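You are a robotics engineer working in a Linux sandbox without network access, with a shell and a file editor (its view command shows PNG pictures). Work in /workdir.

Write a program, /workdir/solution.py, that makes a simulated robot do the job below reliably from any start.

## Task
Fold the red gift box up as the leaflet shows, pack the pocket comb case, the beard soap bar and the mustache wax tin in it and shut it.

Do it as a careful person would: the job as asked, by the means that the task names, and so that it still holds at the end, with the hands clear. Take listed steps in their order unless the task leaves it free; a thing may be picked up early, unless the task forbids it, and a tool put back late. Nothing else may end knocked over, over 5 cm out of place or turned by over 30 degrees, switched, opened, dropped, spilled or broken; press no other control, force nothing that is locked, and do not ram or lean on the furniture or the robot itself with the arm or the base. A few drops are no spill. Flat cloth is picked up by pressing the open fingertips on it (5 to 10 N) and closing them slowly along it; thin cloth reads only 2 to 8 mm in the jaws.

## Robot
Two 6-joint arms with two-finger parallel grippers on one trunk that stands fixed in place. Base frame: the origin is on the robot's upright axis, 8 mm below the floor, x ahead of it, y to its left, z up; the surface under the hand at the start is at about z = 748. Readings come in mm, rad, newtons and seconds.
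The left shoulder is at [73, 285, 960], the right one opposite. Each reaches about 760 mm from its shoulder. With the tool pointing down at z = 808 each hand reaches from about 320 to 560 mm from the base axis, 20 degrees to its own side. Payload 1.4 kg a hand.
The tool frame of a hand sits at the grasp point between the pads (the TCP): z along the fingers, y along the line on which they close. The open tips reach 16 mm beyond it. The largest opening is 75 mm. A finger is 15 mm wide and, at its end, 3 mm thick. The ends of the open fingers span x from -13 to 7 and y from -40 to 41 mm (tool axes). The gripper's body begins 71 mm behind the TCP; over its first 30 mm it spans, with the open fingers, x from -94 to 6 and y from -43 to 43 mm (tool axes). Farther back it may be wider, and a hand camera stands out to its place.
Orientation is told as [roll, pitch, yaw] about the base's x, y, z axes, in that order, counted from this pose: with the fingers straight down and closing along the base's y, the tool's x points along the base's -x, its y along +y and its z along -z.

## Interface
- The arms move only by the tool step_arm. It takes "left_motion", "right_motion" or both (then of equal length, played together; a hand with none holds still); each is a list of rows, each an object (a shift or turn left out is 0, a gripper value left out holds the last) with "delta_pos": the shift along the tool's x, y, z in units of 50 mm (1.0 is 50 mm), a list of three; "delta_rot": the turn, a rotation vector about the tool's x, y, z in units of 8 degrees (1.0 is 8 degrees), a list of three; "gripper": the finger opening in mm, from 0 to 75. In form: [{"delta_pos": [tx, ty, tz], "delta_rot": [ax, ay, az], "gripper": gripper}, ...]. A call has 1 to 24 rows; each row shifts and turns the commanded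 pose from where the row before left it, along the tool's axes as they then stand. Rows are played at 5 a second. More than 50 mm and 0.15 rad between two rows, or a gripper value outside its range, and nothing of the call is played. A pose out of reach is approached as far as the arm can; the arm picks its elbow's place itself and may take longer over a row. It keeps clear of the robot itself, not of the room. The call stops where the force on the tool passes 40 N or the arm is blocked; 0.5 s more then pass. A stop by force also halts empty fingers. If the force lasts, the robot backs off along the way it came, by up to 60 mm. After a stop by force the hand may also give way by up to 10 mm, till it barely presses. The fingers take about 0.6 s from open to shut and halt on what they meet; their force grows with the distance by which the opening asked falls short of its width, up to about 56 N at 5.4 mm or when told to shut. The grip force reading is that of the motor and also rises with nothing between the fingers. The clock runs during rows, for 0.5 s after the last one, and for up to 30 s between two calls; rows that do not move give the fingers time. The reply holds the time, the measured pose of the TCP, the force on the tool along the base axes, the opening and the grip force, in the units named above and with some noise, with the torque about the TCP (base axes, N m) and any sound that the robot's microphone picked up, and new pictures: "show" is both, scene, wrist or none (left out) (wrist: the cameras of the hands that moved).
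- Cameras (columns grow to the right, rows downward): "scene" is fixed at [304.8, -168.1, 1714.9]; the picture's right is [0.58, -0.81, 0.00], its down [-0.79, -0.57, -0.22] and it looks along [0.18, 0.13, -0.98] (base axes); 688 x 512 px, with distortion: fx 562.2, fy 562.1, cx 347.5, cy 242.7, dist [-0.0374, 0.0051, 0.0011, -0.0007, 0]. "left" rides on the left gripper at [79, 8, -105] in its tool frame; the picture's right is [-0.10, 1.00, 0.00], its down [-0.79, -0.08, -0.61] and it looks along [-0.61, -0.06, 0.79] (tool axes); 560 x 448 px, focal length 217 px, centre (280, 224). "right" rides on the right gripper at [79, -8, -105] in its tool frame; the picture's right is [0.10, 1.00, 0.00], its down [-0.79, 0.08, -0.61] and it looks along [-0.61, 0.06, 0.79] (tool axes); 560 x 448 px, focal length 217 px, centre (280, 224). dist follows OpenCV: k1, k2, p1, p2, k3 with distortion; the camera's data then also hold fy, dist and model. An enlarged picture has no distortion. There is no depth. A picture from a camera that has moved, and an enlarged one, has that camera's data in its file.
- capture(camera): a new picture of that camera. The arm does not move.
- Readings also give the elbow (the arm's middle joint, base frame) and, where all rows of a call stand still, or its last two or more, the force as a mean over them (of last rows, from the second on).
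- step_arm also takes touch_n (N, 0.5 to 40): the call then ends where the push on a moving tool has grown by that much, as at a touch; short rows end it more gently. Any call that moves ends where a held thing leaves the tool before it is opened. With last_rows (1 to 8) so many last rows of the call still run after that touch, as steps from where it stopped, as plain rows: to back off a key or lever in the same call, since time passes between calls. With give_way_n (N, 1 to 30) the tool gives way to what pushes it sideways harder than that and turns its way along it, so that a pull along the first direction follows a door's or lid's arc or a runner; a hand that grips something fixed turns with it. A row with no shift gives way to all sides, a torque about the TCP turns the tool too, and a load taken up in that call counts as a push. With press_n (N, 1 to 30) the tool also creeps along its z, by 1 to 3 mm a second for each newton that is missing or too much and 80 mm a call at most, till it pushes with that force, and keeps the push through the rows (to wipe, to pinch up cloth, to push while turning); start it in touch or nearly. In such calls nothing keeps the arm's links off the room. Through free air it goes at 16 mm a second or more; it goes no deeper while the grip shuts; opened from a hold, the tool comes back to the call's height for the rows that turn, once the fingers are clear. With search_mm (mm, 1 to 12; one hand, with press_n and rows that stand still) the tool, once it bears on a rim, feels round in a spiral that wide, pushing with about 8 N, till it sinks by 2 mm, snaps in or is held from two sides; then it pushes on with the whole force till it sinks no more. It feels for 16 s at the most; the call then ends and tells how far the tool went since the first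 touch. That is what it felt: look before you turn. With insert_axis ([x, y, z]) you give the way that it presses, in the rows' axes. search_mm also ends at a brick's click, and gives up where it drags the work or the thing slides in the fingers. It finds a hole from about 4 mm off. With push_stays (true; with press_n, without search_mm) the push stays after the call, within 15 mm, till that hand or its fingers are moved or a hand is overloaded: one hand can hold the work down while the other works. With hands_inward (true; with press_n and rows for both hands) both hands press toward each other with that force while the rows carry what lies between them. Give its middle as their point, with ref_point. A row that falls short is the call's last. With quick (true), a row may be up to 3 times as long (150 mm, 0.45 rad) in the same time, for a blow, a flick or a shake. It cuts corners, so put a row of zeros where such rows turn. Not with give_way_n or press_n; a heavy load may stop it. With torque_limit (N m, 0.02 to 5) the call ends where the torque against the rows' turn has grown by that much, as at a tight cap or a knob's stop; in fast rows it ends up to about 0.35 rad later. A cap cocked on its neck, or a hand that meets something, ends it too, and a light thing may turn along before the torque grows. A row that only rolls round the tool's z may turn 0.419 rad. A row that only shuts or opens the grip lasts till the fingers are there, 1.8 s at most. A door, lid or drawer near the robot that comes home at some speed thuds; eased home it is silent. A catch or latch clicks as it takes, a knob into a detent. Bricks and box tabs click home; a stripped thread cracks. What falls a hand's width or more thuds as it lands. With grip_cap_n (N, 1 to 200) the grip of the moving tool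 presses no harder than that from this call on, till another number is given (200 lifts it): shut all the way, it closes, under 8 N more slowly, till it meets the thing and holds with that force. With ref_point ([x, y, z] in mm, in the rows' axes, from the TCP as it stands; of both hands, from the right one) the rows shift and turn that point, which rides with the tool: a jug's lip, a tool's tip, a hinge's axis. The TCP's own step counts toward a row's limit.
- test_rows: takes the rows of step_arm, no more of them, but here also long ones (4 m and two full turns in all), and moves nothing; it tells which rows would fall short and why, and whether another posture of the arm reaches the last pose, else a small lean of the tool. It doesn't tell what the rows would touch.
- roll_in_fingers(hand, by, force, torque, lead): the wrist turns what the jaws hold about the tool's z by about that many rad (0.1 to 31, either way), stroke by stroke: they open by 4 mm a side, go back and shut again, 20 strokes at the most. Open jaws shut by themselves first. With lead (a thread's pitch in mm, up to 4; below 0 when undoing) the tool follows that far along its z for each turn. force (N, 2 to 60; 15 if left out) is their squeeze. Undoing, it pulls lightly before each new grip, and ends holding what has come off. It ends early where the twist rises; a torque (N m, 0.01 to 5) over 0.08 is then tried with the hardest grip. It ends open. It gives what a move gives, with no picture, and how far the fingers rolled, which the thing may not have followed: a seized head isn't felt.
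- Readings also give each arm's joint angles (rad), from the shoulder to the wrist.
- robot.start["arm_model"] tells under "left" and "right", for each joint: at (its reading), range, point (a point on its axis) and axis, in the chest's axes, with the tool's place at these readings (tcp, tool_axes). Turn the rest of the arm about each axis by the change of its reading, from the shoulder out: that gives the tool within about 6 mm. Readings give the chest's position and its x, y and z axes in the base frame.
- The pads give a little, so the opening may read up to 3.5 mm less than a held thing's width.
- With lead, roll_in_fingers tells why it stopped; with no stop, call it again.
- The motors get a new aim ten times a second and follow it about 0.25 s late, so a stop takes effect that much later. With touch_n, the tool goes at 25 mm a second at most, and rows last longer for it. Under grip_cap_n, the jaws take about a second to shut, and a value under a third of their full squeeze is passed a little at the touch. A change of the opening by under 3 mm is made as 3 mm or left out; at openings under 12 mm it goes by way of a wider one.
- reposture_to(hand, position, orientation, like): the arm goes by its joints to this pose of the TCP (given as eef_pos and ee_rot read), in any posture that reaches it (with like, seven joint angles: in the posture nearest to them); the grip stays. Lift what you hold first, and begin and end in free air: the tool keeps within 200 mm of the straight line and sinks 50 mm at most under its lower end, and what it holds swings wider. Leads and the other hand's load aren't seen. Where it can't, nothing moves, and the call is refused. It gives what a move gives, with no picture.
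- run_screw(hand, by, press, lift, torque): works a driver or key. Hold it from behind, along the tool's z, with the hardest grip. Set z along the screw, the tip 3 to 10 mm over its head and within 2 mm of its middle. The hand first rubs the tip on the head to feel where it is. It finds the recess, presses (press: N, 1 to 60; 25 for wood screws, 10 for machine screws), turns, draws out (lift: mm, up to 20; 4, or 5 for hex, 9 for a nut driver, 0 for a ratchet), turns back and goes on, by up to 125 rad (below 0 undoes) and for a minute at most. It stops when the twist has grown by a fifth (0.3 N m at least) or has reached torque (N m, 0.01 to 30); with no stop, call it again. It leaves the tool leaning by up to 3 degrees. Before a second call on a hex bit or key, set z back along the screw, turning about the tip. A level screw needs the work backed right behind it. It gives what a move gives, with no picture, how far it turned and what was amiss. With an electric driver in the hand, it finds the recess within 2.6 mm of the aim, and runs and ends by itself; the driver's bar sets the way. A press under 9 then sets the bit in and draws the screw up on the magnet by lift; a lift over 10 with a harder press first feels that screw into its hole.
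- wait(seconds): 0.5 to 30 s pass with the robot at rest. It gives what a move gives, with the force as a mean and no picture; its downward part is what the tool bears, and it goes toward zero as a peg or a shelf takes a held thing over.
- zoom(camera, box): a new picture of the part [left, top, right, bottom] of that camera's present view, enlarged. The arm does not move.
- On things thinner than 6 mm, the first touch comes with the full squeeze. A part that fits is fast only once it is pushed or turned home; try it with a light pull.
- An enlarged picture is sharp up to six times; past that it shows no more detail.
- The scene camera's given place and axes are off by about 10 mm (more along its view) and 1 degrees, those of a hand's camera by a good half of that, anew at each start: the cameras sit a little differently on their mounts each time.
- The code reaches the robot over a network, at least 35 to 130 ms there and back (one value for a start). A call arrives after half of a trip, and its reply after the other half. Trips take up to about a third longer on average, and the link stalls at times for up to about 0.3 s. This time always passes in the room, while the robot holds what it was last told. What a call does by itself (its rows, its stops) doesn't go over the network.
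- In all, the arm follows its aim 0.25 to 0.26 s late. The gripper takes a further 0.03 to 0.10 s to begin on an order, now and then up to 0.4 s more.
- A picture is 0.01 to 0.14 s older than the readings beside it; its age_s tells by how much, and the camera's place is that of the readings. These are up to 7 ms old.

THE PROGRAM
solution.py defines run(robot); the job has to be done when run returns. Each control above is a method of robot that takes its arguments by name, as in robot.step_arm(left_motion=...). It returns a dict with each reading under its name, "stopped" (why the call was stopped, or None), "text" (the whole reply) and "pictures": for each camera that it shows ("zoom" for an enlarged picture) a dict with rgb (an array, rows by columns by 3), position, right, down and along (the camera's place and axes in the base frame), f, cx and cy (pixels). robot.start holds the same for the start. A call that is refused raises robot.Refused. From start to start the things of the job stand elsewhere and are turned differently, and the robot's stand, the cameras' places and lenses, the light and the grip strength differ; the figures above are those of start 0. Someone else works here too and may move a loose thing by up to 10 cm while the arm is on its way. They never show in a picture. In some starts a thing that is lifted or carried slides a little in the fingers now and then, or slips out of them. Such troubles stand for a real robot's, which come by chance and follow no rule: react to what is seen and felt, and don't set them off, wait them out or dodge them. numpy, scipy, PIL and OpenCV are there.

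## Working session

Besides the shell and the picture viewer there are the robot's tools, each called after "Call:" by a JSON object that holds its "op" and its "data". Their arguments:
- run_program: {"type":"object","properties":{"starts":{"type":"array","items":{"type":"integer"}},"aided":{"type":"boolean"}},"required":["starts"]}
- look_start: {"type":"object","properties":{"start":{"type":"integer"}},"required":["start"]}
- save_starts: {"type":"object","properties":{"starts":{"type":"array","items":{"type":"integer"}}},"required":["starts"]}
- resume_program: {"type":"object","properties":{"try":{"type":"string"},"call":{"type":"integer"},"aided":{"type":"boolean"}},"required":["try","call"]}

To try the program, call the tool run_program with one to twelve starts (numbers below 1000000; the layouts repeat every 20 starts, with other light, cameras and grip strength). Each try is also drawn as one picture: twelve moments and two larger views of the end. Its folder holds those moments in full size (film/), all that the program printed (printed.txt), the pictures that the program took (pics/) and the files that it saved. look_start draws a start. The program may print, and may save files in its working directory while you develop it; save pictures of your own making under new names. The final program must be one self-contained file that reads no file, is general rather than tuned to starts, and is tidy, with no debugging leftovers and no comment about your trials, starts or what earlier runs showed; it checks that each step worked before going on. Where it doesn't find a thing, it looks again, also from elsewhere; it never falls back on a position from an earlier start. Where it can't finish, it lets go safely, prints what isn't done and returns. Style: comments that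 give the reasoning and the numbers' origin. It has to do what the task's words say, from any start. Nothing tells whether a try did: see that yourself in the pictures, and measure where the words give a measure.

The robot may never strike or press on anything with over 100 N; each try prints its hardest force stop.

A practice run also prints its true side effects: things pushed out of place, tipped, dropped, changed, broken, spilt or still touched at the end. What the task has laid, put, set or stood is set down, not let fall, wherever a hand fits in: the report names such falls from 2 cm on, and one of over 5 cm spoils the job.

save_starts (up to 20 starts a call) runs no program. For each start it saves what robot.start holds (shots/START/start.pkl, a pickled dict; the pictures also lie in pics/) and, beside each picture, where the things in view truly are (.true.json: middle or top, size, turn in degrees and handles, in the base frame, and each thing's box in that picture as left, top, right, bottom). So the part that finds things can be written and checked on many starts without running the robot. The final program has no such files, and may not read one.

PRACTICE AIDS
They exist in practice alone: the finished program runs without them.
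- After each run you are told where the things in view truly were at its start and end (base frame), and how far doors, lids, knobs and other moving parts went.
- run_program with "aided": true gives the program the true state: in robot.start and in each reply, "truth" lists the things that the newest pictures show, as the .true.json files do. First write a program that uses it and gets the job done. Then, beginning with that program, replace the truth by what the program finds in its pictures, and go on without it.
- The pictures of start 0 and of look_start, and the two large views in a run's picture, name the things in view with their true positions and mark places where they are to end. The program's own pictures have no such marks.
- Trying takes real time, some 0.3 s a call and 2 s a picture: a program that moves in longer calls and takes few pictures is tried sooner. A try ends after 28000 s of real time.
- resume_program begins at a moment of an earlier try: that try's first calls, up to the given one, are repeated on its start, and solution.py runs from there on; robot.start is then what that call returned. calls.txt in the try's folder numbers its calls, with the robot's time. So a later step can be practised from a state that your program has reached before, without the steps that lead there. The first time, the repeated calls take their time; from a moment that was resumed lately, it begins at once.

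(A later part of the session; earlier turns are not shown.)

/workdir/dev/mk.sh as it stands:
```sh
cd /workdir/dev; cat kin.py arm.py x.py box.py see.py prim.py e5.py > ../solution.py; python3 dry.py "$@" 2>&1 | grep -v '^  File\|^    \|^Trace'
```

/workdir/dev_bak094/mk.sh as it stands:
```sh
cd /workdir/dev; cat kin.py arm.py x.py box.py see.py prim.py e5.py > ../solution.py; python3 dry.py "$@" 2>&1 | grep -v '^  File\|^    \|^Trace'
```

```bash
cd /workdir/src && wc -l *.py mk.sh && cat mk.sh && cat p1_base.py p2_arm.py
```

```text
   14 cheat.py
   97 dev.py
   53 dry.py
  114 p1_base.py
  239 p2_arm.py
  142 p3_box.py
  238 p4_see.py
  157 p5_bench.py
  395 p6_fold.py
  187 p7_pack.py
  129 p8_job.py
    4 mk.sh
 1769 total
# sh mk.sh [python lines appended]  -> dev build;  FINAL=1 sh mk.sh -> final build
cd /workdir/src; cat p[0-9]*.py > ../solution.py
[ -n "$FINAL" ] || { cat dev.py cheat.py >> ../solution.py; echo "$*" >> ../solution.py; }
python3 -m py_compile ../solution.py
"""Fold the red mailer box from its flat blank, pack three things in it and shut it.

The order is the leaflet's: long walls up, ears in, side walls up and rolled over the ears,
then (with the things inside) the lid's wings and tuck flap, and the lid.

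Three facts shape the method:
 * Card springs back, so every crease is bent well past its final angle and held there.
 * The box is light and slides at under 1 N, so one hand holds it while the other folds.
 * The arms are soft and misread their own pose, so they are first calibrated against the
   blank, and forces are made by aiming beyond the contact by what the joints will give.

After each step the hands draw back, the fold angles are measured in three cameras, and the
step is repeated if it fell short.  Units are mm, degrees and newtons; joint angles are in rad.
"""
import re
from collections import namedtuple

import cv2
import numpy as np
from numpy.linalg import inv, norm
from scipy.optimize import least_squares
from scipy.spatial import cKDTree
from scipy.spatial.transform import Rotation

HANDS = ('left', 'right')
OTHER = {'left': 'right', 'right': 'left'}


class Trouble(Exception):
    """A step did not go as planned and may be tried again."""


class Failure(Exception):
    """The job cannot be finished."""


# ---------------------------------------------------------------------------- geometry

def rotv(vector):
    """Rotation matrix of a rotation vector (rad)."""
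    return cv2.Rodrigues(np.array(vector, float))[0]


def logr(R):
    """Rotation vector (rad) of a rotation matrix."""
    sine = np.array([R[2, 1] - R[1, 2], R[0, 2] - R[2, 0], R[1, 0] - R[0, 1]]) / 2
    cosine = (np.trace(R) - 1) / 2
    if cosine < -.99:
        return Rotation.from_matrix(R).as_rotvec()
    return sine / np.sinc(np.arctan2(norm(sine), cosine) / np.pi)


def rx(angle):
    return rotv([np.radians(angle), 0, 0])


def ry(angle):
    return rotv([0, np.radians(angle), 0])


def rz(angle):
    return rotv([0, 0, np.radians(angle)])


def cos_sin(angle):
    return np.cos(np.radians(angle)), np.sin(np.radians(angle))


def unit(v):
    return v / (norm(v, axis=-1, keepdims=True) + 1e-9)


def pose(R=np.eye(3), p=(0, 0, 0)):
    T = np.eye(4)
    T[:3, :3], T[:3, 3] = R, p
    return T


def shift(x, y, z):
    return pose(p=(x, y, z))


def level(x, y, z, yaw):
    return pose(rz(yaw), (x, y, z))


def yaw_of(T):
    return np.degrees(np.arctan2(T[1, 0], T[0, 0]))


def apply(T, points):
    return np.asarray(points, float) @ T[:3, :3].T + T[:3, 3]


def nudge(T, step):
    """T moved along and turned about its own axes by step = (3 x mm, 3 x degrees)."""
    return T @ pose(rotv(np.radians(step[3:])), step[:3])


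def apart(A, B):
    """Distance (mm) and angle (rad) between two poses."""
    return norm(B[:3, 3] - A[:3, 3]), norm(logr(A[:3, :3].T @ B[:3, :3]))


def between(A, B, part):
    turn = logr(A[:3, :3].T @ B[:3, :3])
    return pose(A[:3, :3] @ rotv(part * turn), A[:3, 3] + part * (B[:3, 3] - A[:3, 3]))


def nearest_rotation(M):
    u, _, vt = np.linalg.svd(M)
    return u @ vt


# ---------------------------------------------------------------------------- the arms

DOWN = np.diag([-1., 1., -1.])      # the tool's axes at zero roll, pitch and yaw
TIP = shift(-1, 0, 15.5)            # from the TCP to the middle of the fingertips
MOTORS = [0, 1, 3, 4, 5, 6]         # the third of the seven joint readings is always zero

# What kind of joints these are, from the shoulder to the wrist.
STIFFNESS = np.array([80, 80, 80, 10, 10, 10.])         # of the servos, N m / rad
LAG = np.radians([.2, .8, .6, .42, .4, .38])            # friction: a motor stops short by this
SAG = np.radians([0, .05, .14, .4, .45, 0])             # bending behind the motor, per N m
HANG = np.radians([0, 0, 0, .1, .12, .15])              # slack taken up by gravity
PLAY = np.radians([.18, .06, .04, .04, .04, .02])       # slack taken up by the last motion
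MASSES = (1.47, .98, .47, .4, .6)                       # kg: upper arm to gripper

Waypoint = namedtuple('Waypoint', 'q force jaws')       # joints, push on the world, opening


def read_pose(reply, hand):
    R = Rotation.from_euler('xyz', reply[hand + '_ee_rot']).as_matrix()
    return pose(R @ DOWN, reply[hand + '_eef_pos'])


class Chain:
    """The nominal kinematics of one arm, by which the robot reads and commands its tool."""

    def __init__(self, model, chest):
        self.home = np.array(model['at'])[MOTORS]
        self.limits = np.array(model['range'])[MOTORS]
        self.points = np.array(model['point'])[MOTORS] + chest
        self.axes = unit(np.array(model['axis'])[MOTORS])
        self.tool = pose(nearest_rotation(np.transpose(model['tool_axes'])), model['tcp'] + chest)

    def frames(self, q):
        """The tool's pose, its Jacobian and a point on each joint's axis."""
        R, p, axes, points = np.eye(3), np.zeros(3), [], []
        for axis, point, angle in zip(self.axes, self.points, q - self.home):
            axes.append(R @ axis)
            points.append(R @ point + p)
            R = R @ rotv(axis * angle)
            p = points[-1] - R @ point
        T, axes, points = pose(R, p) @ self.tool, np.array(axes), np.array(points)
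        return T, np.vstack([np.cross(axes, T[:3, 3] - points).T, axes.T]), points

    def forward(self, q):
        return self.frames(q)[0]

    def inverse(self, T, q, limits=None):
        """Joint angles near q that give the pose T, and by how much they miss it."""
        low, high = (self.limits if limits is None else limits).T
        weight = np.array([1, 1, 1, 200, 200, 200.])
        for _ in range(60):
            now, J, _ = self.frames(q)
            miss = weight * np.r_[T[:3, 3] - now[:3, 3], logr(T[:3, :3] @ now[:3, :3].T)]
            if norm(miss) < .02:
                break
            J = J * weight[:, None]
            step = np.linalg.solve(J.T @ J + 25 * np.eye(6), J.T @ miss)
            q = np.clip(q + step * min(1, .4 / np.abs(step).max()), low, high)
        return q, norm(miss)


class Arm:
    """One arm as it really is: where its fingertips are, and what to command to put them there."""

    def __init__(self, hand, start):
        self.hand = hand
        self.chain = Chain(start['arm_model'][hand], np.round(start['chest position']))
        self.offsets, self.base = np.zeros(6), np.eye(4)    # errors that the calibration finds
        self.mount = self.nominal_mount = None              # the hand camera, seen from the tip
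        self.way = np.zeros(6)                              # the way each joint last moved, -1..1
        # Command minus reading, per joint, as a linear function of traits(); learnt in free air.
        self.lead = np.c_[np.zeros((6, 2)), LAG]
        self.lead_cov = np.tile(np.diag(np.radians([.5, .05, .12]) ** 2), (6, 1, 1))
        self.read(start)
        self.first_load = self.gravity(self.q)
        self.rest()

    def read(self, reply):
        self.reading = read_pose(reply, self.hand)
        # The pose is read more finely than the joints, so the joints are taken from it.
        self.q = self.chain.inverse(self.reading, np.array(reply[self.hand + '_joint angles'])[MOTORS])[0]
        self.width = reply[self.hand + '_gripper_width']

    def rest(self):
        """Take the measured state for the commanded one, as the robot does after a stop."""
        self.command, self.sent_jaws = self.reading, self.width
        self.goal = Waypoint(self.q, np.zeros(3), float(np.clip(self.width, 0, 75)))

    def gravity(self, q):
        T, J, points = self.chain.frames(q)
        centres = np.vstack([(points[1:5] + points[2:6]) / 2, apply(T, (-40, 0, -90))])
        torque = np.zeros(6)
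        for n, (centre, mass) in enumerate(zip(centres, MASSES), 2):
            lever = centre - points[:n]
            torque[:n] += 9.81e-3 * mass * (J[4, :n] * lever[:, 0] - J[3, :n] * lever[:, 1])
        return torque

    def flex(self, q):
        load = self.gravity(q)
        return SAG * load + HANG * np.tanh(load / .05) - PLAY * self.way

    def traits(self, q):
        return np.c_[np.ones(6), (self.gravity(q) - self.first_load) * [1, 1, 1, 8, 8, 0], self.way]

    def learn(self, before):
        """Kalman update of self.lead for the joints that have just moved freely."""
        traits = self.traits(self.q)
        surprise = self.chain.inverse(self.command, self.q)[0] - self.q - (traits * self.lead).sum(1)
        for j, (f, cov) in enumerate(zip(traits, self.lead_cov)):
            if abs(self.q[j] - before[j]) > .012 and .9 < abs(self.way[j]) < 1.1:
                cov[0, 0] += np.radians(.05) ** 2
                gain = cov @ f / (f @ cov @ f + np.radians(.2) ** 2)
                self.lead[j] += gain * surprise[j]
                cov -= np.outer(gain, f @ cov)

    def tip(self, q=None):
        """True pose of the fingertips at the joint readings q (the present ones by default)."""
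        q = self.q if q is None else q
        return self.base @ self.chain.forward(q + self.offsets + self.flex(q)) @ TIP

    def error(self):
        return (self.tip() - self.tip(self.goal.q))[:3, 3]

    def solve(self, T, near=None):
        """Joint readings at which the fingertips truly have the pose T."""
        near = self.chain.home * [1, 1, 1, 1, 1, 0] if near is None else near
        limits = self.chain.limits + self.offsets[:, None] + [.03, -.03]
        q, miss = self.chain.inverse(inv(self.base) @ T @ inv(TIP), near + self.offsets, limits)
        if miss > 1:
            raise Trouble(f'the {self.hand} hand cannot reach {np.round(T[:3, 3])}')
        return q - self.offsets - self.flex(q - self.offsets)

    def line(self, targets, step, turn):
        """Waypoints along straight lines through the (pose, force, jaws) targets."""
        path, (q, force, jaws), A = [], self.goal, self.tip(self.goal.q)
        for B, end_force, end_jaws in targets:
            end_jaws = jaws if end_jaws is None else end_jaws
            length, angle = apart(A, B)
            count = int(np.ceil(max(1, length / step, angle / turn, norm(end_force - force) / 3.01)))
            for part in np.arange(1, count + 1) / count:
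                q = self.solve(between(A, B, part), q)
                path.append(Waypoint(q, force + part * (end_force - force), jaws + part * (end_jaws - jaws)))
            A, force, jaws = B, end_force, end_jaws
        return path

    def arc(self, T, jaws):
        """Waypoints to the pose T that are straight in the joints, for large turns in free air."""
        end, count = self.solve(T), 1
        while True:
            joints = np.linspace(self.goal.q, end, count + 1)
            poses = [self.chain.forward(q) for q in joints]
            if all(np.less(apart(A, B), (38, .115)).all() for A, B in zip(poses, poses[1:])):
                return [Waypoint(q, np.zeros(3), self.goal.jaws if jaws is None else jaws) for q in joints[1:]]
            count += 1 + count // 3

    def row(self, point, last):
        """The step_arm row that leads to a waypoint.  The joints are springs, so a force is made
        by commanding each of them past its place by the torque it needs over its stiffness."""
        change = point.q - self.goal.q
        self.way = self.way + (np.sign(change) - self.way) * np.minimum(1, np.abs(change) / .004)
        self.goal = point
        T, J, _ = self.chain.frames(point.q + self.offsets)
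        force = self.base[:3, :3].T @ point.force
        give = J.T @ np.r_[force, np.cross(TIP[2, 3] * T[:3, 2], force)] / 1000 / STIFFNESS
        T = self.chain.forward(point.q + (self.traits(point.q) * self.lead).sum(1) + give)
        length, angle = apart(self.command, T)
        T = between(self.command, T, 1 / max(1, length / 49, angle / .147))     # a row's limits
        delta, self.command = inv(self.command) @ T, T
        row = {'delta_pos': (delta[:3, 3] / 50).tolist(),
               'delta_rot': (logr(delta[:3, :3]) / np.radians(8)).tolist()}
        # The gripper does not make changes of under 3 mm well, so small ones are saved up.
        if abs(point.jaws - self.sent_jaws) >= 3 or (last and point.jaws != self.sent_jaws):
            self.sent_jaws = point.jaws
            row['gripper'] = float(np.clip(point.jaws, 0, 75))
        return row


class Rig:
    """Both arms: plays waypoints on the robot and deals with its stops."""

    def __init__(self, robot):
        self.robot = robot
        self.arms = {hand: Arm(hand, robot.start) for hand in HANDS}
        self.clicks = 0             # tabs heard clicking home
        self.carrying = False

    def call(self, control, **arguments):
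        try:
            reply = getattr(self.robot, control)(**arguments)
        except self.robot.Refused as refusal:
            raise Failure(f'the robot refused a call: {refusal}') from None
        for arm in self.arms.values():
            if arm.hand + '_eef_pos' in reply:
                arm.read(reply)
        self.clicks += ''.join(re.findall(r'heard:.*', reply.get('text', ''))).count('click')
        return reply

    def wait(self, seconds):
        self.call('wait', seconds=seconds)

    def play(self, paths, **options):
        """Play waypoints for one or both hands together; the shorter path waits at its end."""
        paths = {hand: path or [self.arms[hand].goal] for hand, path in paths.items()}
        done, total = 0, max(map(len, paths.values()))
        while done < total:
            numbers = range(done, min(total, done + 24))
            rows = {hand + '_motion': [self.arms[hand].row(path[min(n, len(path) - 1)], n >= len(path) - 1)
                                       for n in numbers] for hand, path in paths.items()}
            reply = self.call('step_arm', **rows, **options)
            stop = reply['stopped']
            if stop and 'held thing' in stop and not self.carrying:
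                # A flap sliding out from between the fingers ends the call too; that is harmless.
                for hand, arm in self.arms.items():
                    arm.command, arm.sent_jaws = arm.reading, arm.width
                    paths.setdefault(hand, [arm.goal])
                row = re.search(r'in row (\d+)', reply['text'])
                done += int(row[1]) if row else len(numbers)
                total = max(total, done + 1)
            elif stop or 'out of reach' in reply['text']:
                for hand in HANDS if stop else paths:
                    self.arms[hand].rest()
                raise Trouble(stop or 'a pose was out of reach')
            else:
                done += len(numbers)
        return reply

    def settle(self, hands):
        """Creep up to within 1 mm of the goal by leaning on the joints that friction holds back."""
        for _ in range(4):
            hands = [hand for hand in hands if norm(self.arms[hand].error()) > 1]
            if not hands:
                return
            for arm in map(self.arms.get, hands):
                short = arm.goal.q - arm.q
                way = np.where(arm.way * np.sign(short) > .5, arm.way + .7 * short / arm.lead[:, 2], .8 * np.sign(short))
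                arm.way = np.where(np.abs(short) < np.radians([.1, .15, .15, .2, .2, .4]), arm.way, np.clip(way, -3, 3))
            self.play({hand: [] for hand in hands})
```

```bash
cd /workdir/src && cat p3_box.py p4_see.py
```

```text
# ---------------------------------------------------------------------------- the box
# Box frame: origin under the middle of the base, u to the right, v toward the lid, z up.
# The die cut is measured from enlarged pictures of the flat blank; the card is 2 mm thick.
# Only the right half is given.  A fold angle is 0 when flat and 90 in the finished box.

def symmetric(half):
    return half + [(-u, v) for u, v in half[::-1]]


Panel = namedtuple('Panel', 'parent hinge axis outline')
EAR = [(86, 58), (133.5, 58), (137.4, 62), (137.4, 96.3), (112.5, 110.3), (86, 112)]
WING = [(86.6, 116.8), (95.9, 120.9), (104.2, 127.1), (113, 136.6), (121.5, 148.5), (129.5, 162.1),
        (129.5, 201), (80, 218.6)]
TUCK = [(75.7, 223.7), (75.7, 253.5), (74.1, 261.9), (69.2, 269.2), (62.2, 273.9), (53.8, 275.6)]
PANELS = {
    'base': Panel(None, None, None, symmetric([(88.3, -56), (88.3, 56)])),
    'front': Panel('base', (0, -56), (-1, 0), symmetric([(3, -103), (7.6, -105.8), (10.8, -113.4),
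                                                         (86, -113.4), (86, -56)])),
    'back': Panel('base', (0, 56), (1, 0), symmetric([(86, 56), (86, 114.3)])),
    'lid': Panel('back', (0, 114.3), (1, 0), symmetric([(80, 114.3), (80, 223.7)])),
    'tuck': Panel('lid', (0, 223.7), (1, 0), symmetric(TUCK)),
    'front_ear': Panel('front', (86, 0), (0, -1), [(u, -v) for u, v in EAR[::-1]]),
    'back_ear': Panel('back', (86, 0), (0, -1), EAR),
    'outer': Panel('base', (88.3, 0), (0, -1), [(88.3, -56.7), (146.4, -56.7), (146.4, 56.7), (88.3, 56.7)]),
    'top': Panel('outer', (146.4, 0), (0, -1), [(146.4, -53.7), (151, -53.5), (151, 53.5), (146.4, 53.7)]),
    'inner': Panel('top', (151, 0), (0, -1), [(151, -53.5), (206.8, -50.7), (206.8, 50.7), (151, 53.5)]),
    'wing': Panel('lid', (80, 0), (0, -1), [(80, 116)] + WING),
}
MIDDLE = ('base', 'front', 'back', 'lid', 'tuck')       # the other panels come in pairs
OUTLINE = np.array(symmetric(
    [(10.8, -113.4), (86, -113.4)] + PANELS['front_ear'].outline[:-1]
    + [(133.5, -56.7), (146.4, -56.7), (146.4, -53.7), (206.8, -50.7), (206.8, 50.7), (146.4, 53.7),
       (146.4, 56.7), (133.5, 56.7)] + EAR[1:] + WING + [(80, 223.7)] + TUCK))


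def crease(side, name):
    """The key under which the fold angle of a panel on that side is kept."""
    return name if name in MIDDLE else f'{side} {name}'


def panel(name, **angles):
    """The pose that takes points of a right-hand panel from the flat blank to the folded box."""
    parent, hinge, axis, _ = PANELS[name]
    if parent is None:
        return np.eye(4)
    R, pivot = rotv(np.array([*axis, 0]) * np.radians(angles.get(name, 0))), np.array([*hinge, 1.])
    return panel(parent, **angles) @ pose(R, pivot - R @ pivot)


def box_shape(folds):
    """Each panel's crease key and its corners in the box frame."""
    shape = []
    for side in HANDS:
        angles = {name: folds.get(crease(side, name), 0) for name in PANELS}
        for name in PANELS:
            if side == 'right' or name not in MIDDLE:
                corners = [(u, v, 1) for u, v in PANELS[name].outline]
                shape.append((crease(side, name), apply(MIRROR[side] @ panel(name, **angles), corners)))
    return shape


def sprung_back(angle):
    """What this card keeps of a bend that was held for six seconds or more."""
    return min(angle - 13.5, .65 * angle - 5)


# ---------------------------------------------------------------------------- hand poses
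# Every motion is written for the right hand on the right side of the box, in the box frame.
# The left hand makes the mirror image of it.

Aim = namedtuple('Aim', 'pose force jaws')
MIRROR = {'left': np.diag([-1., 1, 1, 1]), 'right': np.eye(4)}
SWAP_FINGERS = {'left': np.diag([1., -1, 1, 1]), 'right': np.eye(4)}


def facing(camera, lean=0, toward=None):
    """Fingers down with the camera at that azimuth (0 outward, 270 toward the robot); then the
    hand leans over toward an azimuth, by default the camera's."""
    c, s = cos_sin(camera if toward is None else toward)
    return rotv(np.radians(lean) * np.array([-s, c, 0])) @ rz(camera + 180) @ DOWN


def abreast(lean, rock=0, yaw=0):
    """Jaws closing along u; the hand rocks toward the robot and then leans outward."""
    return rz(yaw) @ ry(lean) @ rx(rock) @ facing(270)


def aim(point, R, force=(0, 0, 0), jaws=None, spot=(0, 0, 0)):
    """Put a spot of the hand (tool axes, from between the fingertips) on a point."""
    return Aim(pose(R, np.subtract(point, R @ spot)), np.array(force, float), jaws)


def beside(target, u=0, v=0, z=0):
    """The same aim some way off, pressing on nothing."""
    return Aim(shift(u, v, z) @ target.pose, np.zeros(3), target.jaws)


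def finger_points():
    """Points on one shut finger.  It is a wedge, straight on the camera's side (x = 7)."""
    depth, back, thickness = [0, 30, 57, 73], [-6, -33, -57, -90], [3, 10, 21, 29]
    return np.array([(x, y, -d) for d in range(0, 74, 3) for y in (d / 24, np.interp(d, depth, thickness))
                     for x in np.linspace(np.interp(d, depth, back), 7, 12)])


FINGER = finger_points()
FINGERS = np.vstack([FINGER, FINGER * (1, -1, 1)])


def against(name, angles, point, R, gap=0, push=0, fingers=FINGERS):
    """Shut fingers on the outside of a folded panel, their tip over a point of the blank.
    With a gap they hover that far off; without one they may push."""
    T, outline = panel(name, **angles), np.float32(PANELS[name].outline)
    local = fingers @ (T[:3, :3].T @ R).T + (*point, 0)
    depth = max(z for u, v, z in local.tolist() if cv2.pointPolygonTest(outline, (u, v), False) >= 0)
    return aim(apply(T, (*point, -depth - gap)), R, T[:3, 2] * push * (gap == 0), 0)


# ---------------------------------------------------------------------------- the things
# berth: the pose in which a thing first touches the base, in its hand's half of the box frame.
# The comb case ends along the front wall, the soap and the tin side by side behind it; that
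# leaves room for the lid's flaps.  leans: how the hand may lean when it grips, the best first.

Thing = namedtuple('Thing', 'hand size round leans berth')
THINGS = {
    'comb case': Thing('right', (105, 34, 16), False, (10, 0, 20, 30, 40),
                       aim((8, -12, 2), rx(10), spot=(0, -17, 0)).pose),
    'soap bar': Thing('right', (72, 46, 19), False, (10, 0, 20, 30),
                      aim((28, 2, 2), rx(19), spot=(0, -23, 0)).pose),
    'wax tin': Thing('left', (51, 51, 18), True, (37,),
                     aim((15, 17, 2), ry(-13) @ rz(270), spot=(0, -25, 0)).pose),
}


def thing_outline(name):
    """Points round the foot of a thing, in its own frame."""
    thing = THINGS[name]
    ring = np.array([(*cos_sin(angle), 0) for angle in np.arange(0, 360, 22.5)])
    if not thing.round:
        ring /= np.abs(ring).max(1, keepdims=True)
    return ring * thing.size / 2


# ---------------------------------------------------------------------------- seeing

def camera_pose(picture):
    axes = np.column_stack([picture['right'], picture['down'], picture['along']])
    return pose(nearest_rotation(axes), picture['position'])


class View:
    """A picture without distortion, and the best known pose T of its camera."""

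    def __init__(self, picture, T):
        self.T, self.focal = T, picture['f']
        self.centre = np.array([picture['cx'], picture['cy']]) - .5
        self.rgb = cv2.GaussianBlur(np.float32(picture['rgb']), (0, 0), .7)

    def project(self, points, T=None):
        T = self.T if T is None else T
        local = (points - T[:3, 3]) @ T[:3, :3]
        return self.centre + self.focal * local[..., :2] / np.maximum(local[..., 2:], 1)

    def on_plane(self, pixels, z, T=None):
        T = self.T if T is None else T
        rays = np.c_[(pixels - self.centre) / self.focal, np.ones(len(pixels))] @ T[:3, :3].T
        return T[:3, 3] + rays * ((z - T[2, 3]) / np.minimum(rays[:, 2], -.02))[:, None]

    def colour(self, pixels):
        pixels = np.float32(np.clip(pixels, -9, 9999))
        return cv2.remap(self.rgb, pixels[..., 0], pixels[..., 1], cv2.INTER_LINEAR)

    def plan(self, xs, ys, z):
        """The level z as seen from straight above: a row for each y, a column for each x."""
        return self.colour(self.project(np.stack(np.meshgrid(xs, ys, [z]), -1)[:, :, 0]))


def is_red(rgb):
    return (rgb[..., 0] > 1.7 * rgb[..., 1]) & (rgb[..., 0] > 35)


def rim_points(outline, spacing):
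    """Points along the longer sides of an anticlockwise outline, and their outward normals."""
    points, normals = [], []
    for a, b in zip(outline[:-1], outline[1:]):
        length, along = norm(b - a), unit(b - a)
        if length >= 8:
            for distance in np.linspace(2, length - 2, max(2, int(length / spacing))):
                points.append((*(a + distance * along), 0))
                normals.append((along[1], -along[0], 0))
    return np.array(points), np.array(normals)


RIM, RIM_NORMAL = rim_points(OUTLINE, 4)
PLAIN = (np.abs(RIM[:, 0]) < 206) | (np.abs(np.abs(RIM[:, 1]) - 29.5) > 12)    # not on the four tabs
RIM, RIM_NORMAL = RIM[PLAIN], RIM_NORMAL[PLAIN]


def spot_blank(view, z):
    """Rough pose of the flat blank: its outline is tried at every place and turn before the robot."""
    xs, ys = np.arange(-120, 881, 5.), np.arange(-600, 601, 5.)
    plan = view.plan(xs, ys, z)
    red = is_red(plan)
    if not red.any():
        return None
    # Red speaks for the blank and bright table against it; dark things may just hide it.
    votes = np.float32(red) - (~red & (plan[..., 1] > .8 * np.median(plan[red, 0])))
    best, found = 1000, None        # the whole blank has about 3900 cells
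    for yaw in range(-180, 180, 5):
        shape = np.zeros((121, 121), 'f')
        cv2.fillPoly(shape, [np.int32(np.round(OUTLINE @ rz(yaw)[:2, :2].T / 5 + 60))], 1)
        match = cv2.matchTemplate(votes, 2 * shape - cv2.dilate(shape, np.ones((7, 7))), cv2.TM_CCORR)
        _, score, _, (i, j) = cv2.minMaxLoc(match)
        if score > best:
            best, found = score, level(xs[i + 60], ys[j + 60], z, yaw)
    return found


def red_to_table(view, pixels, normals, reach):
    """Where red card gives way to bright table along each normal, and whether it does."""
    steps = np.arange(-reach - 3, reach + 3.01, .5)
    rgb = view.colour(pixels[:, None] + normals[:, None] * steps[None, :, None])
    inside, outside, green = rgb[:, :-10], rgb[:, 10:], rgb[..., 1]
    fits = is_red(inside) & (outside[..., 0] < 1.45 * outside[..., 1]) & (outside[..., 1] > .7 * inside[..., 0])
    score = (green[:, 6:-4] - green[:, 4:-6]) * fits / (1 + (steps[5:-5] / reach) ** 2)
    best = score.argmax(1)
    rise = np.maximum(np.diff(np.take_along_axis(green, best[:, None] + np.arange(11), 1)), 0) ** 2
    fine = (rise * (np.arange(10) * .5 + .25)).sum(1) / (rise.sum(1) + 1e-6)
    # Blur lets the brighter side eat 0.38 pixels into the darker one.
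    return pixels + normals * (steps[best] + fine + .38)[:, None], score.max(1) > 4


def locate_camera(view, blank, reaches=(25, 20, 14, 8, 4, 3)):
    """Correct view.T so that the flat blank's rim is where the picture shows it.
    Gives the covariance of the result, or None if the rim does not fit."""
    for reach in reaches:
        rim = RIM.copy()
        faces_camera = ((apply(inv(blank), view.T[:3, 3]) - RIM) * RIM_NORMAL).sum(1) > 0
        rim[:, 2] = np.where(faces_camera, 0, 1.6)      # the card's lower or upper edge shows
        pixels = view.project(apply(blank, rim))
        along = unit(view.project(apply(blank, rim + RIM_NORMAL @ rz(90).T)) - pixels)
        out = view.project(apply(blank, rim + RIM_NORMAL)) - pixels
        out = unit(out - along * (out * along).sum(1)[:, None])
        seen, good = red_to_table(view, pixels, out, reach)
        if good.sum() < 50:
            return None
        points, seen, out = apply(blank, rim[good]), seen[good], out[good]

        def misfit(step):
            return np.r_[((view.project(points, nudge(view.T, step)) - seen) * out).sum(1), step * .01 * reach]

        fit = least_squares(misfit, np.zeros(6), loss='cauchy', f_scale=reach / 6)
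        view.T = nudge(view.T, fit.x)
    return inv(fit.jac.T @ fit.jac) / 4 if (np.abs(fit.fun[:-6]) < .7).mean() > .8 else None


def red_rim(view):
    """Pixels where the largest red patch meets the table, and their outward normals."""
    red = cv2.morphologyEx(np.uint8(is_red(view.rgb)), cv2.MORPH_CLOSE, np.ones((3, 3)))
    contours = cv2.findContours(red, cv2.RETR_EXTERNAL, cv2.CHAIN_APPROX_NONE)[0]
    if not contours:
        return np.zeros((0, 2)), np.zeros((0, 2))
    contour = np.float64(max(contours, key=cv2.contourArea)[:, 0])
    some = slice(0, None, max(3, len(contour) // 260))
    normals = unit(np.roll(contour, -4, 0) - np.roll(contour, 4, 0))[some, ::-1] * (-1, 1)
    pixels, good = red_to_table(view, contour[some], normals, 2)
    return pixels[good], normals[good]


class Calibration:
    """Finds one arm's errors from pictures of the flat blank taken by its hand camera:
    six joint offsets, the camera's place and turn on the hand, the shoulder's shift and tilt."""

    SPREAD = np.array([1, 1, 1, 4, 4, 4, 6, 6, 6, 1, 1, 1, 25, 25, 15, 1.5, 1.5])   # likely sizes

    def __init__(self, arm, blank):
        self.arm, self.blank = arm, blank
        self.errors, self.joints, self.views, self.rims = np.zeros(17), [], [], []

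    def add(self, picture):
        self.arm.nominal_mount = inv(self.arm.reading @ TIP) @ camera_pose(picture)
        self.joints.append(self.arm.q + self.arm.flex(self.arm.q))
        self.views.append(View(picture, None))
        self.rims.append(red_rim(self.views[-1]))

    def unpack(self, errors):
        shoulder = self.arm.chain.points[0]
        base = nudge(shift(*shoulder), np.r_[errors[12:], 0]) @ shift(*-shoulder)
        return np.radians(errors[:6]), base, nudge(self.arm.nominal_mount, errors[6:12])

    def cameras(self, errors):
        offsets, base, mount = self.unpack(errors)
        return [base @ self.arm.chain.forward(q + offsets) @ TIP @ mount for q in self.joints]

    def rough(self, scales):
        """Pair each seen rim point with the nearest like point of the outline, ever more strictly."""
        to_blank = inv(self.blank)
        for scale in scales:
            weight = 10 + 2 * scale
            tree, pairs = cKDTree(np.c_[RIM, RIM_NORMAL * weight]), []
            for T, view, (pixels, normals) in zip(self.cameras(self.errors), self.views, self.rims):
                T = to_blank @ T
                points = view.on_plane(pixels, 1, T)
                out = unit(np.cross(view.on_plane(pixels + normals[:, ::-1] * (1, -1), 1, T) - points, (0, 0, 1)))
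                distance, index = tree.query(np.c_[points, out * weight])
                pixel_size = np.abs(((view.on_plane(pixels + normals, 1, T) - points) * out).sum(1))
                near = distance < 10 + 4 * scale
                pairs.append((view, pixels[near], index[near], scale * (.5 + .5 * pixel_size[near])))

            def misfit(errors):
                return np.concatenate([((view.on_plane(pixels, 1, to_blank @ T) - RIM[i]) * RIM_NORMAL[i]).sum(1) / size
                                       for T, (view, pixels, i, size) in zip(self.cameras(errors), pairs)])

            miss = misfit(self.errors)
            J = np.column_stack([(misfit(self.errors + step) - miss) / 1e-3 for step in 1e-3 * np.eye(17)])
            trust = .3 / (1 + miss ** 2)
            self.errors = self.errors - np.linalg.solve(J.T * trust @ J + np.diag(self.SPREAD ** -2),
                                                        J.T @ (trust * miss) + self.errors / self.SPREAD ** 2)
        self.arm.offsets, self.arm.base, self.arm.mount = self.unpack(self.errors)

    def fine(self):
        """Locate the camera in each picture and fit the errors to those poses.  True if they agree."""
        weights = []
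        for T, view in zip(self.cameras(self.errors), self.views):
            view.T = T
            cov = locate_camera(view, self.blank, (6, 4, 3))
            unmodelled = np.diag([.4, .4, .4, .1, .1, .1]) ** 2
            weights.append(np.zeros((6, 6)) if cov is None else inv(np.linalg.cholesky(cov + unmodelled)))

        def misfit(errors):
            gaps = [inv(view.T) @ T for T, view in zip(self.cameras(errors), self.views)]
            rows = [w @ np.r_[gap[:3, 3], np.degrees(logr(gap[:3, :3]))] for w, gap in zip(weights, gaps)]
            return np.r_[np.ravel(rows), errors / self.SPREAD]

        fit = least_squares(misfit, self.errors, loss='soft_l1', f_scale=2)
        self.errors = fit.x
        self.arm.offsets, self.arm.base, self.arm.mount = self.unpack(self.errors)
        self.agreeing = sum(w.any() and norm(miss) < 6 for w, miss in zip(weights, fit.fun[:-17].reshape(-1, 6)))
        return self.agreeing >= 7


def find_leaflet(view, blank):
    """Pose of the foot of the leaflet's stand (x along it, y away from the robot), or None.
    The leaflet's lowest row is two drawings in the card's own red, 200 mm apart."""
    xs, ys = np.arange(440, 900, 3.), np.arange(-560, 560, 3.)
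    plan = view.plan(xs, ys, blank[2, 3] + 38)
    card = np.median(view.colour(view.project(apply(blank, .7 * RIM))[None])[0], 0)
    red = np.uint8((plan[..., 0] > plan[..., 1] * (card[0] / card[1]) ** .6) & (plan[..., 0] > 35))
    hidden = view.on_plane(view.project(apply(blank, RIM + 4 * RIM_NORMAL)), blank[2, 3] + 38)
    cv2.fillPoly(red, [np.int32((hidden[:, :2] - (xs[0], ys[0])) / 3)], 0)
    _, _, stats, centres = cv2.connectedComponentsWithStats(cv2.morphologyEx(red, cv2.MORPH_CLOSE, np.ones((3, 3))))
    spots = [(xs[0], ys[0]) + 3 * c for c, area in zip(centres, 9 * stats[:, 4]) if 2200 < area < 11000]
    pairs = [(a, b) for a in spots for b in spots if a[1] - b[1] > 160 and norm(a - b) < 225]
    if not pairs:
        return None
    a, b = min(pairs, key=lambda pair: pair[0][0] + pair[1][0])
    return level(*(a + b) / 2, blank[2, 3], np.degrees(np.arctan2(*(b - a)[::-1]))) @ shift(0, -24, 0)


def leaflet_room(leaflet, points):
    """How far the points keep from the leaflet, a board 420 mm wide that leans back by 30 degrees."""
    if leaflet is None:
        return np.inf
    along, ahead, up = apply(inv(leaflet), points).T
    return np.maximum(.55 * up - ahead, np.abs(along) - 212).min()


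def find_table(view, blank):
    """A map, in 5 mm cells from (100, -620), of where there is bare table or the blank."""
    xs, ys = np.arange(100, 700, 5.), np.arange(-620, 620, 5.)
    around = apply(blank, RIM + 8 * RIM_NORMAL)
    ratio = view.plan(xs, ys, blank[2, 3]) / np.median(view.colour(view.project(around)[None])[0], 0)
    table = np.uint8((ratio.min(2) > .7) & (ratio.max(2) < 1.15 * ratio.min(2)))
    return cv2.fillPoly(table, [np.int32((around[:, :2] - (100, -620)) / 5)], 1)


def on_table(table, points):
    i, j = np.int32((np.asarray(points)[:, :2] - (100, -620)) / 5).T
    return table[np.clip(j, 0, table.shape[0] - 1), np.clip(i, 0, table.shape[1] - 1)].mean() > .9
```

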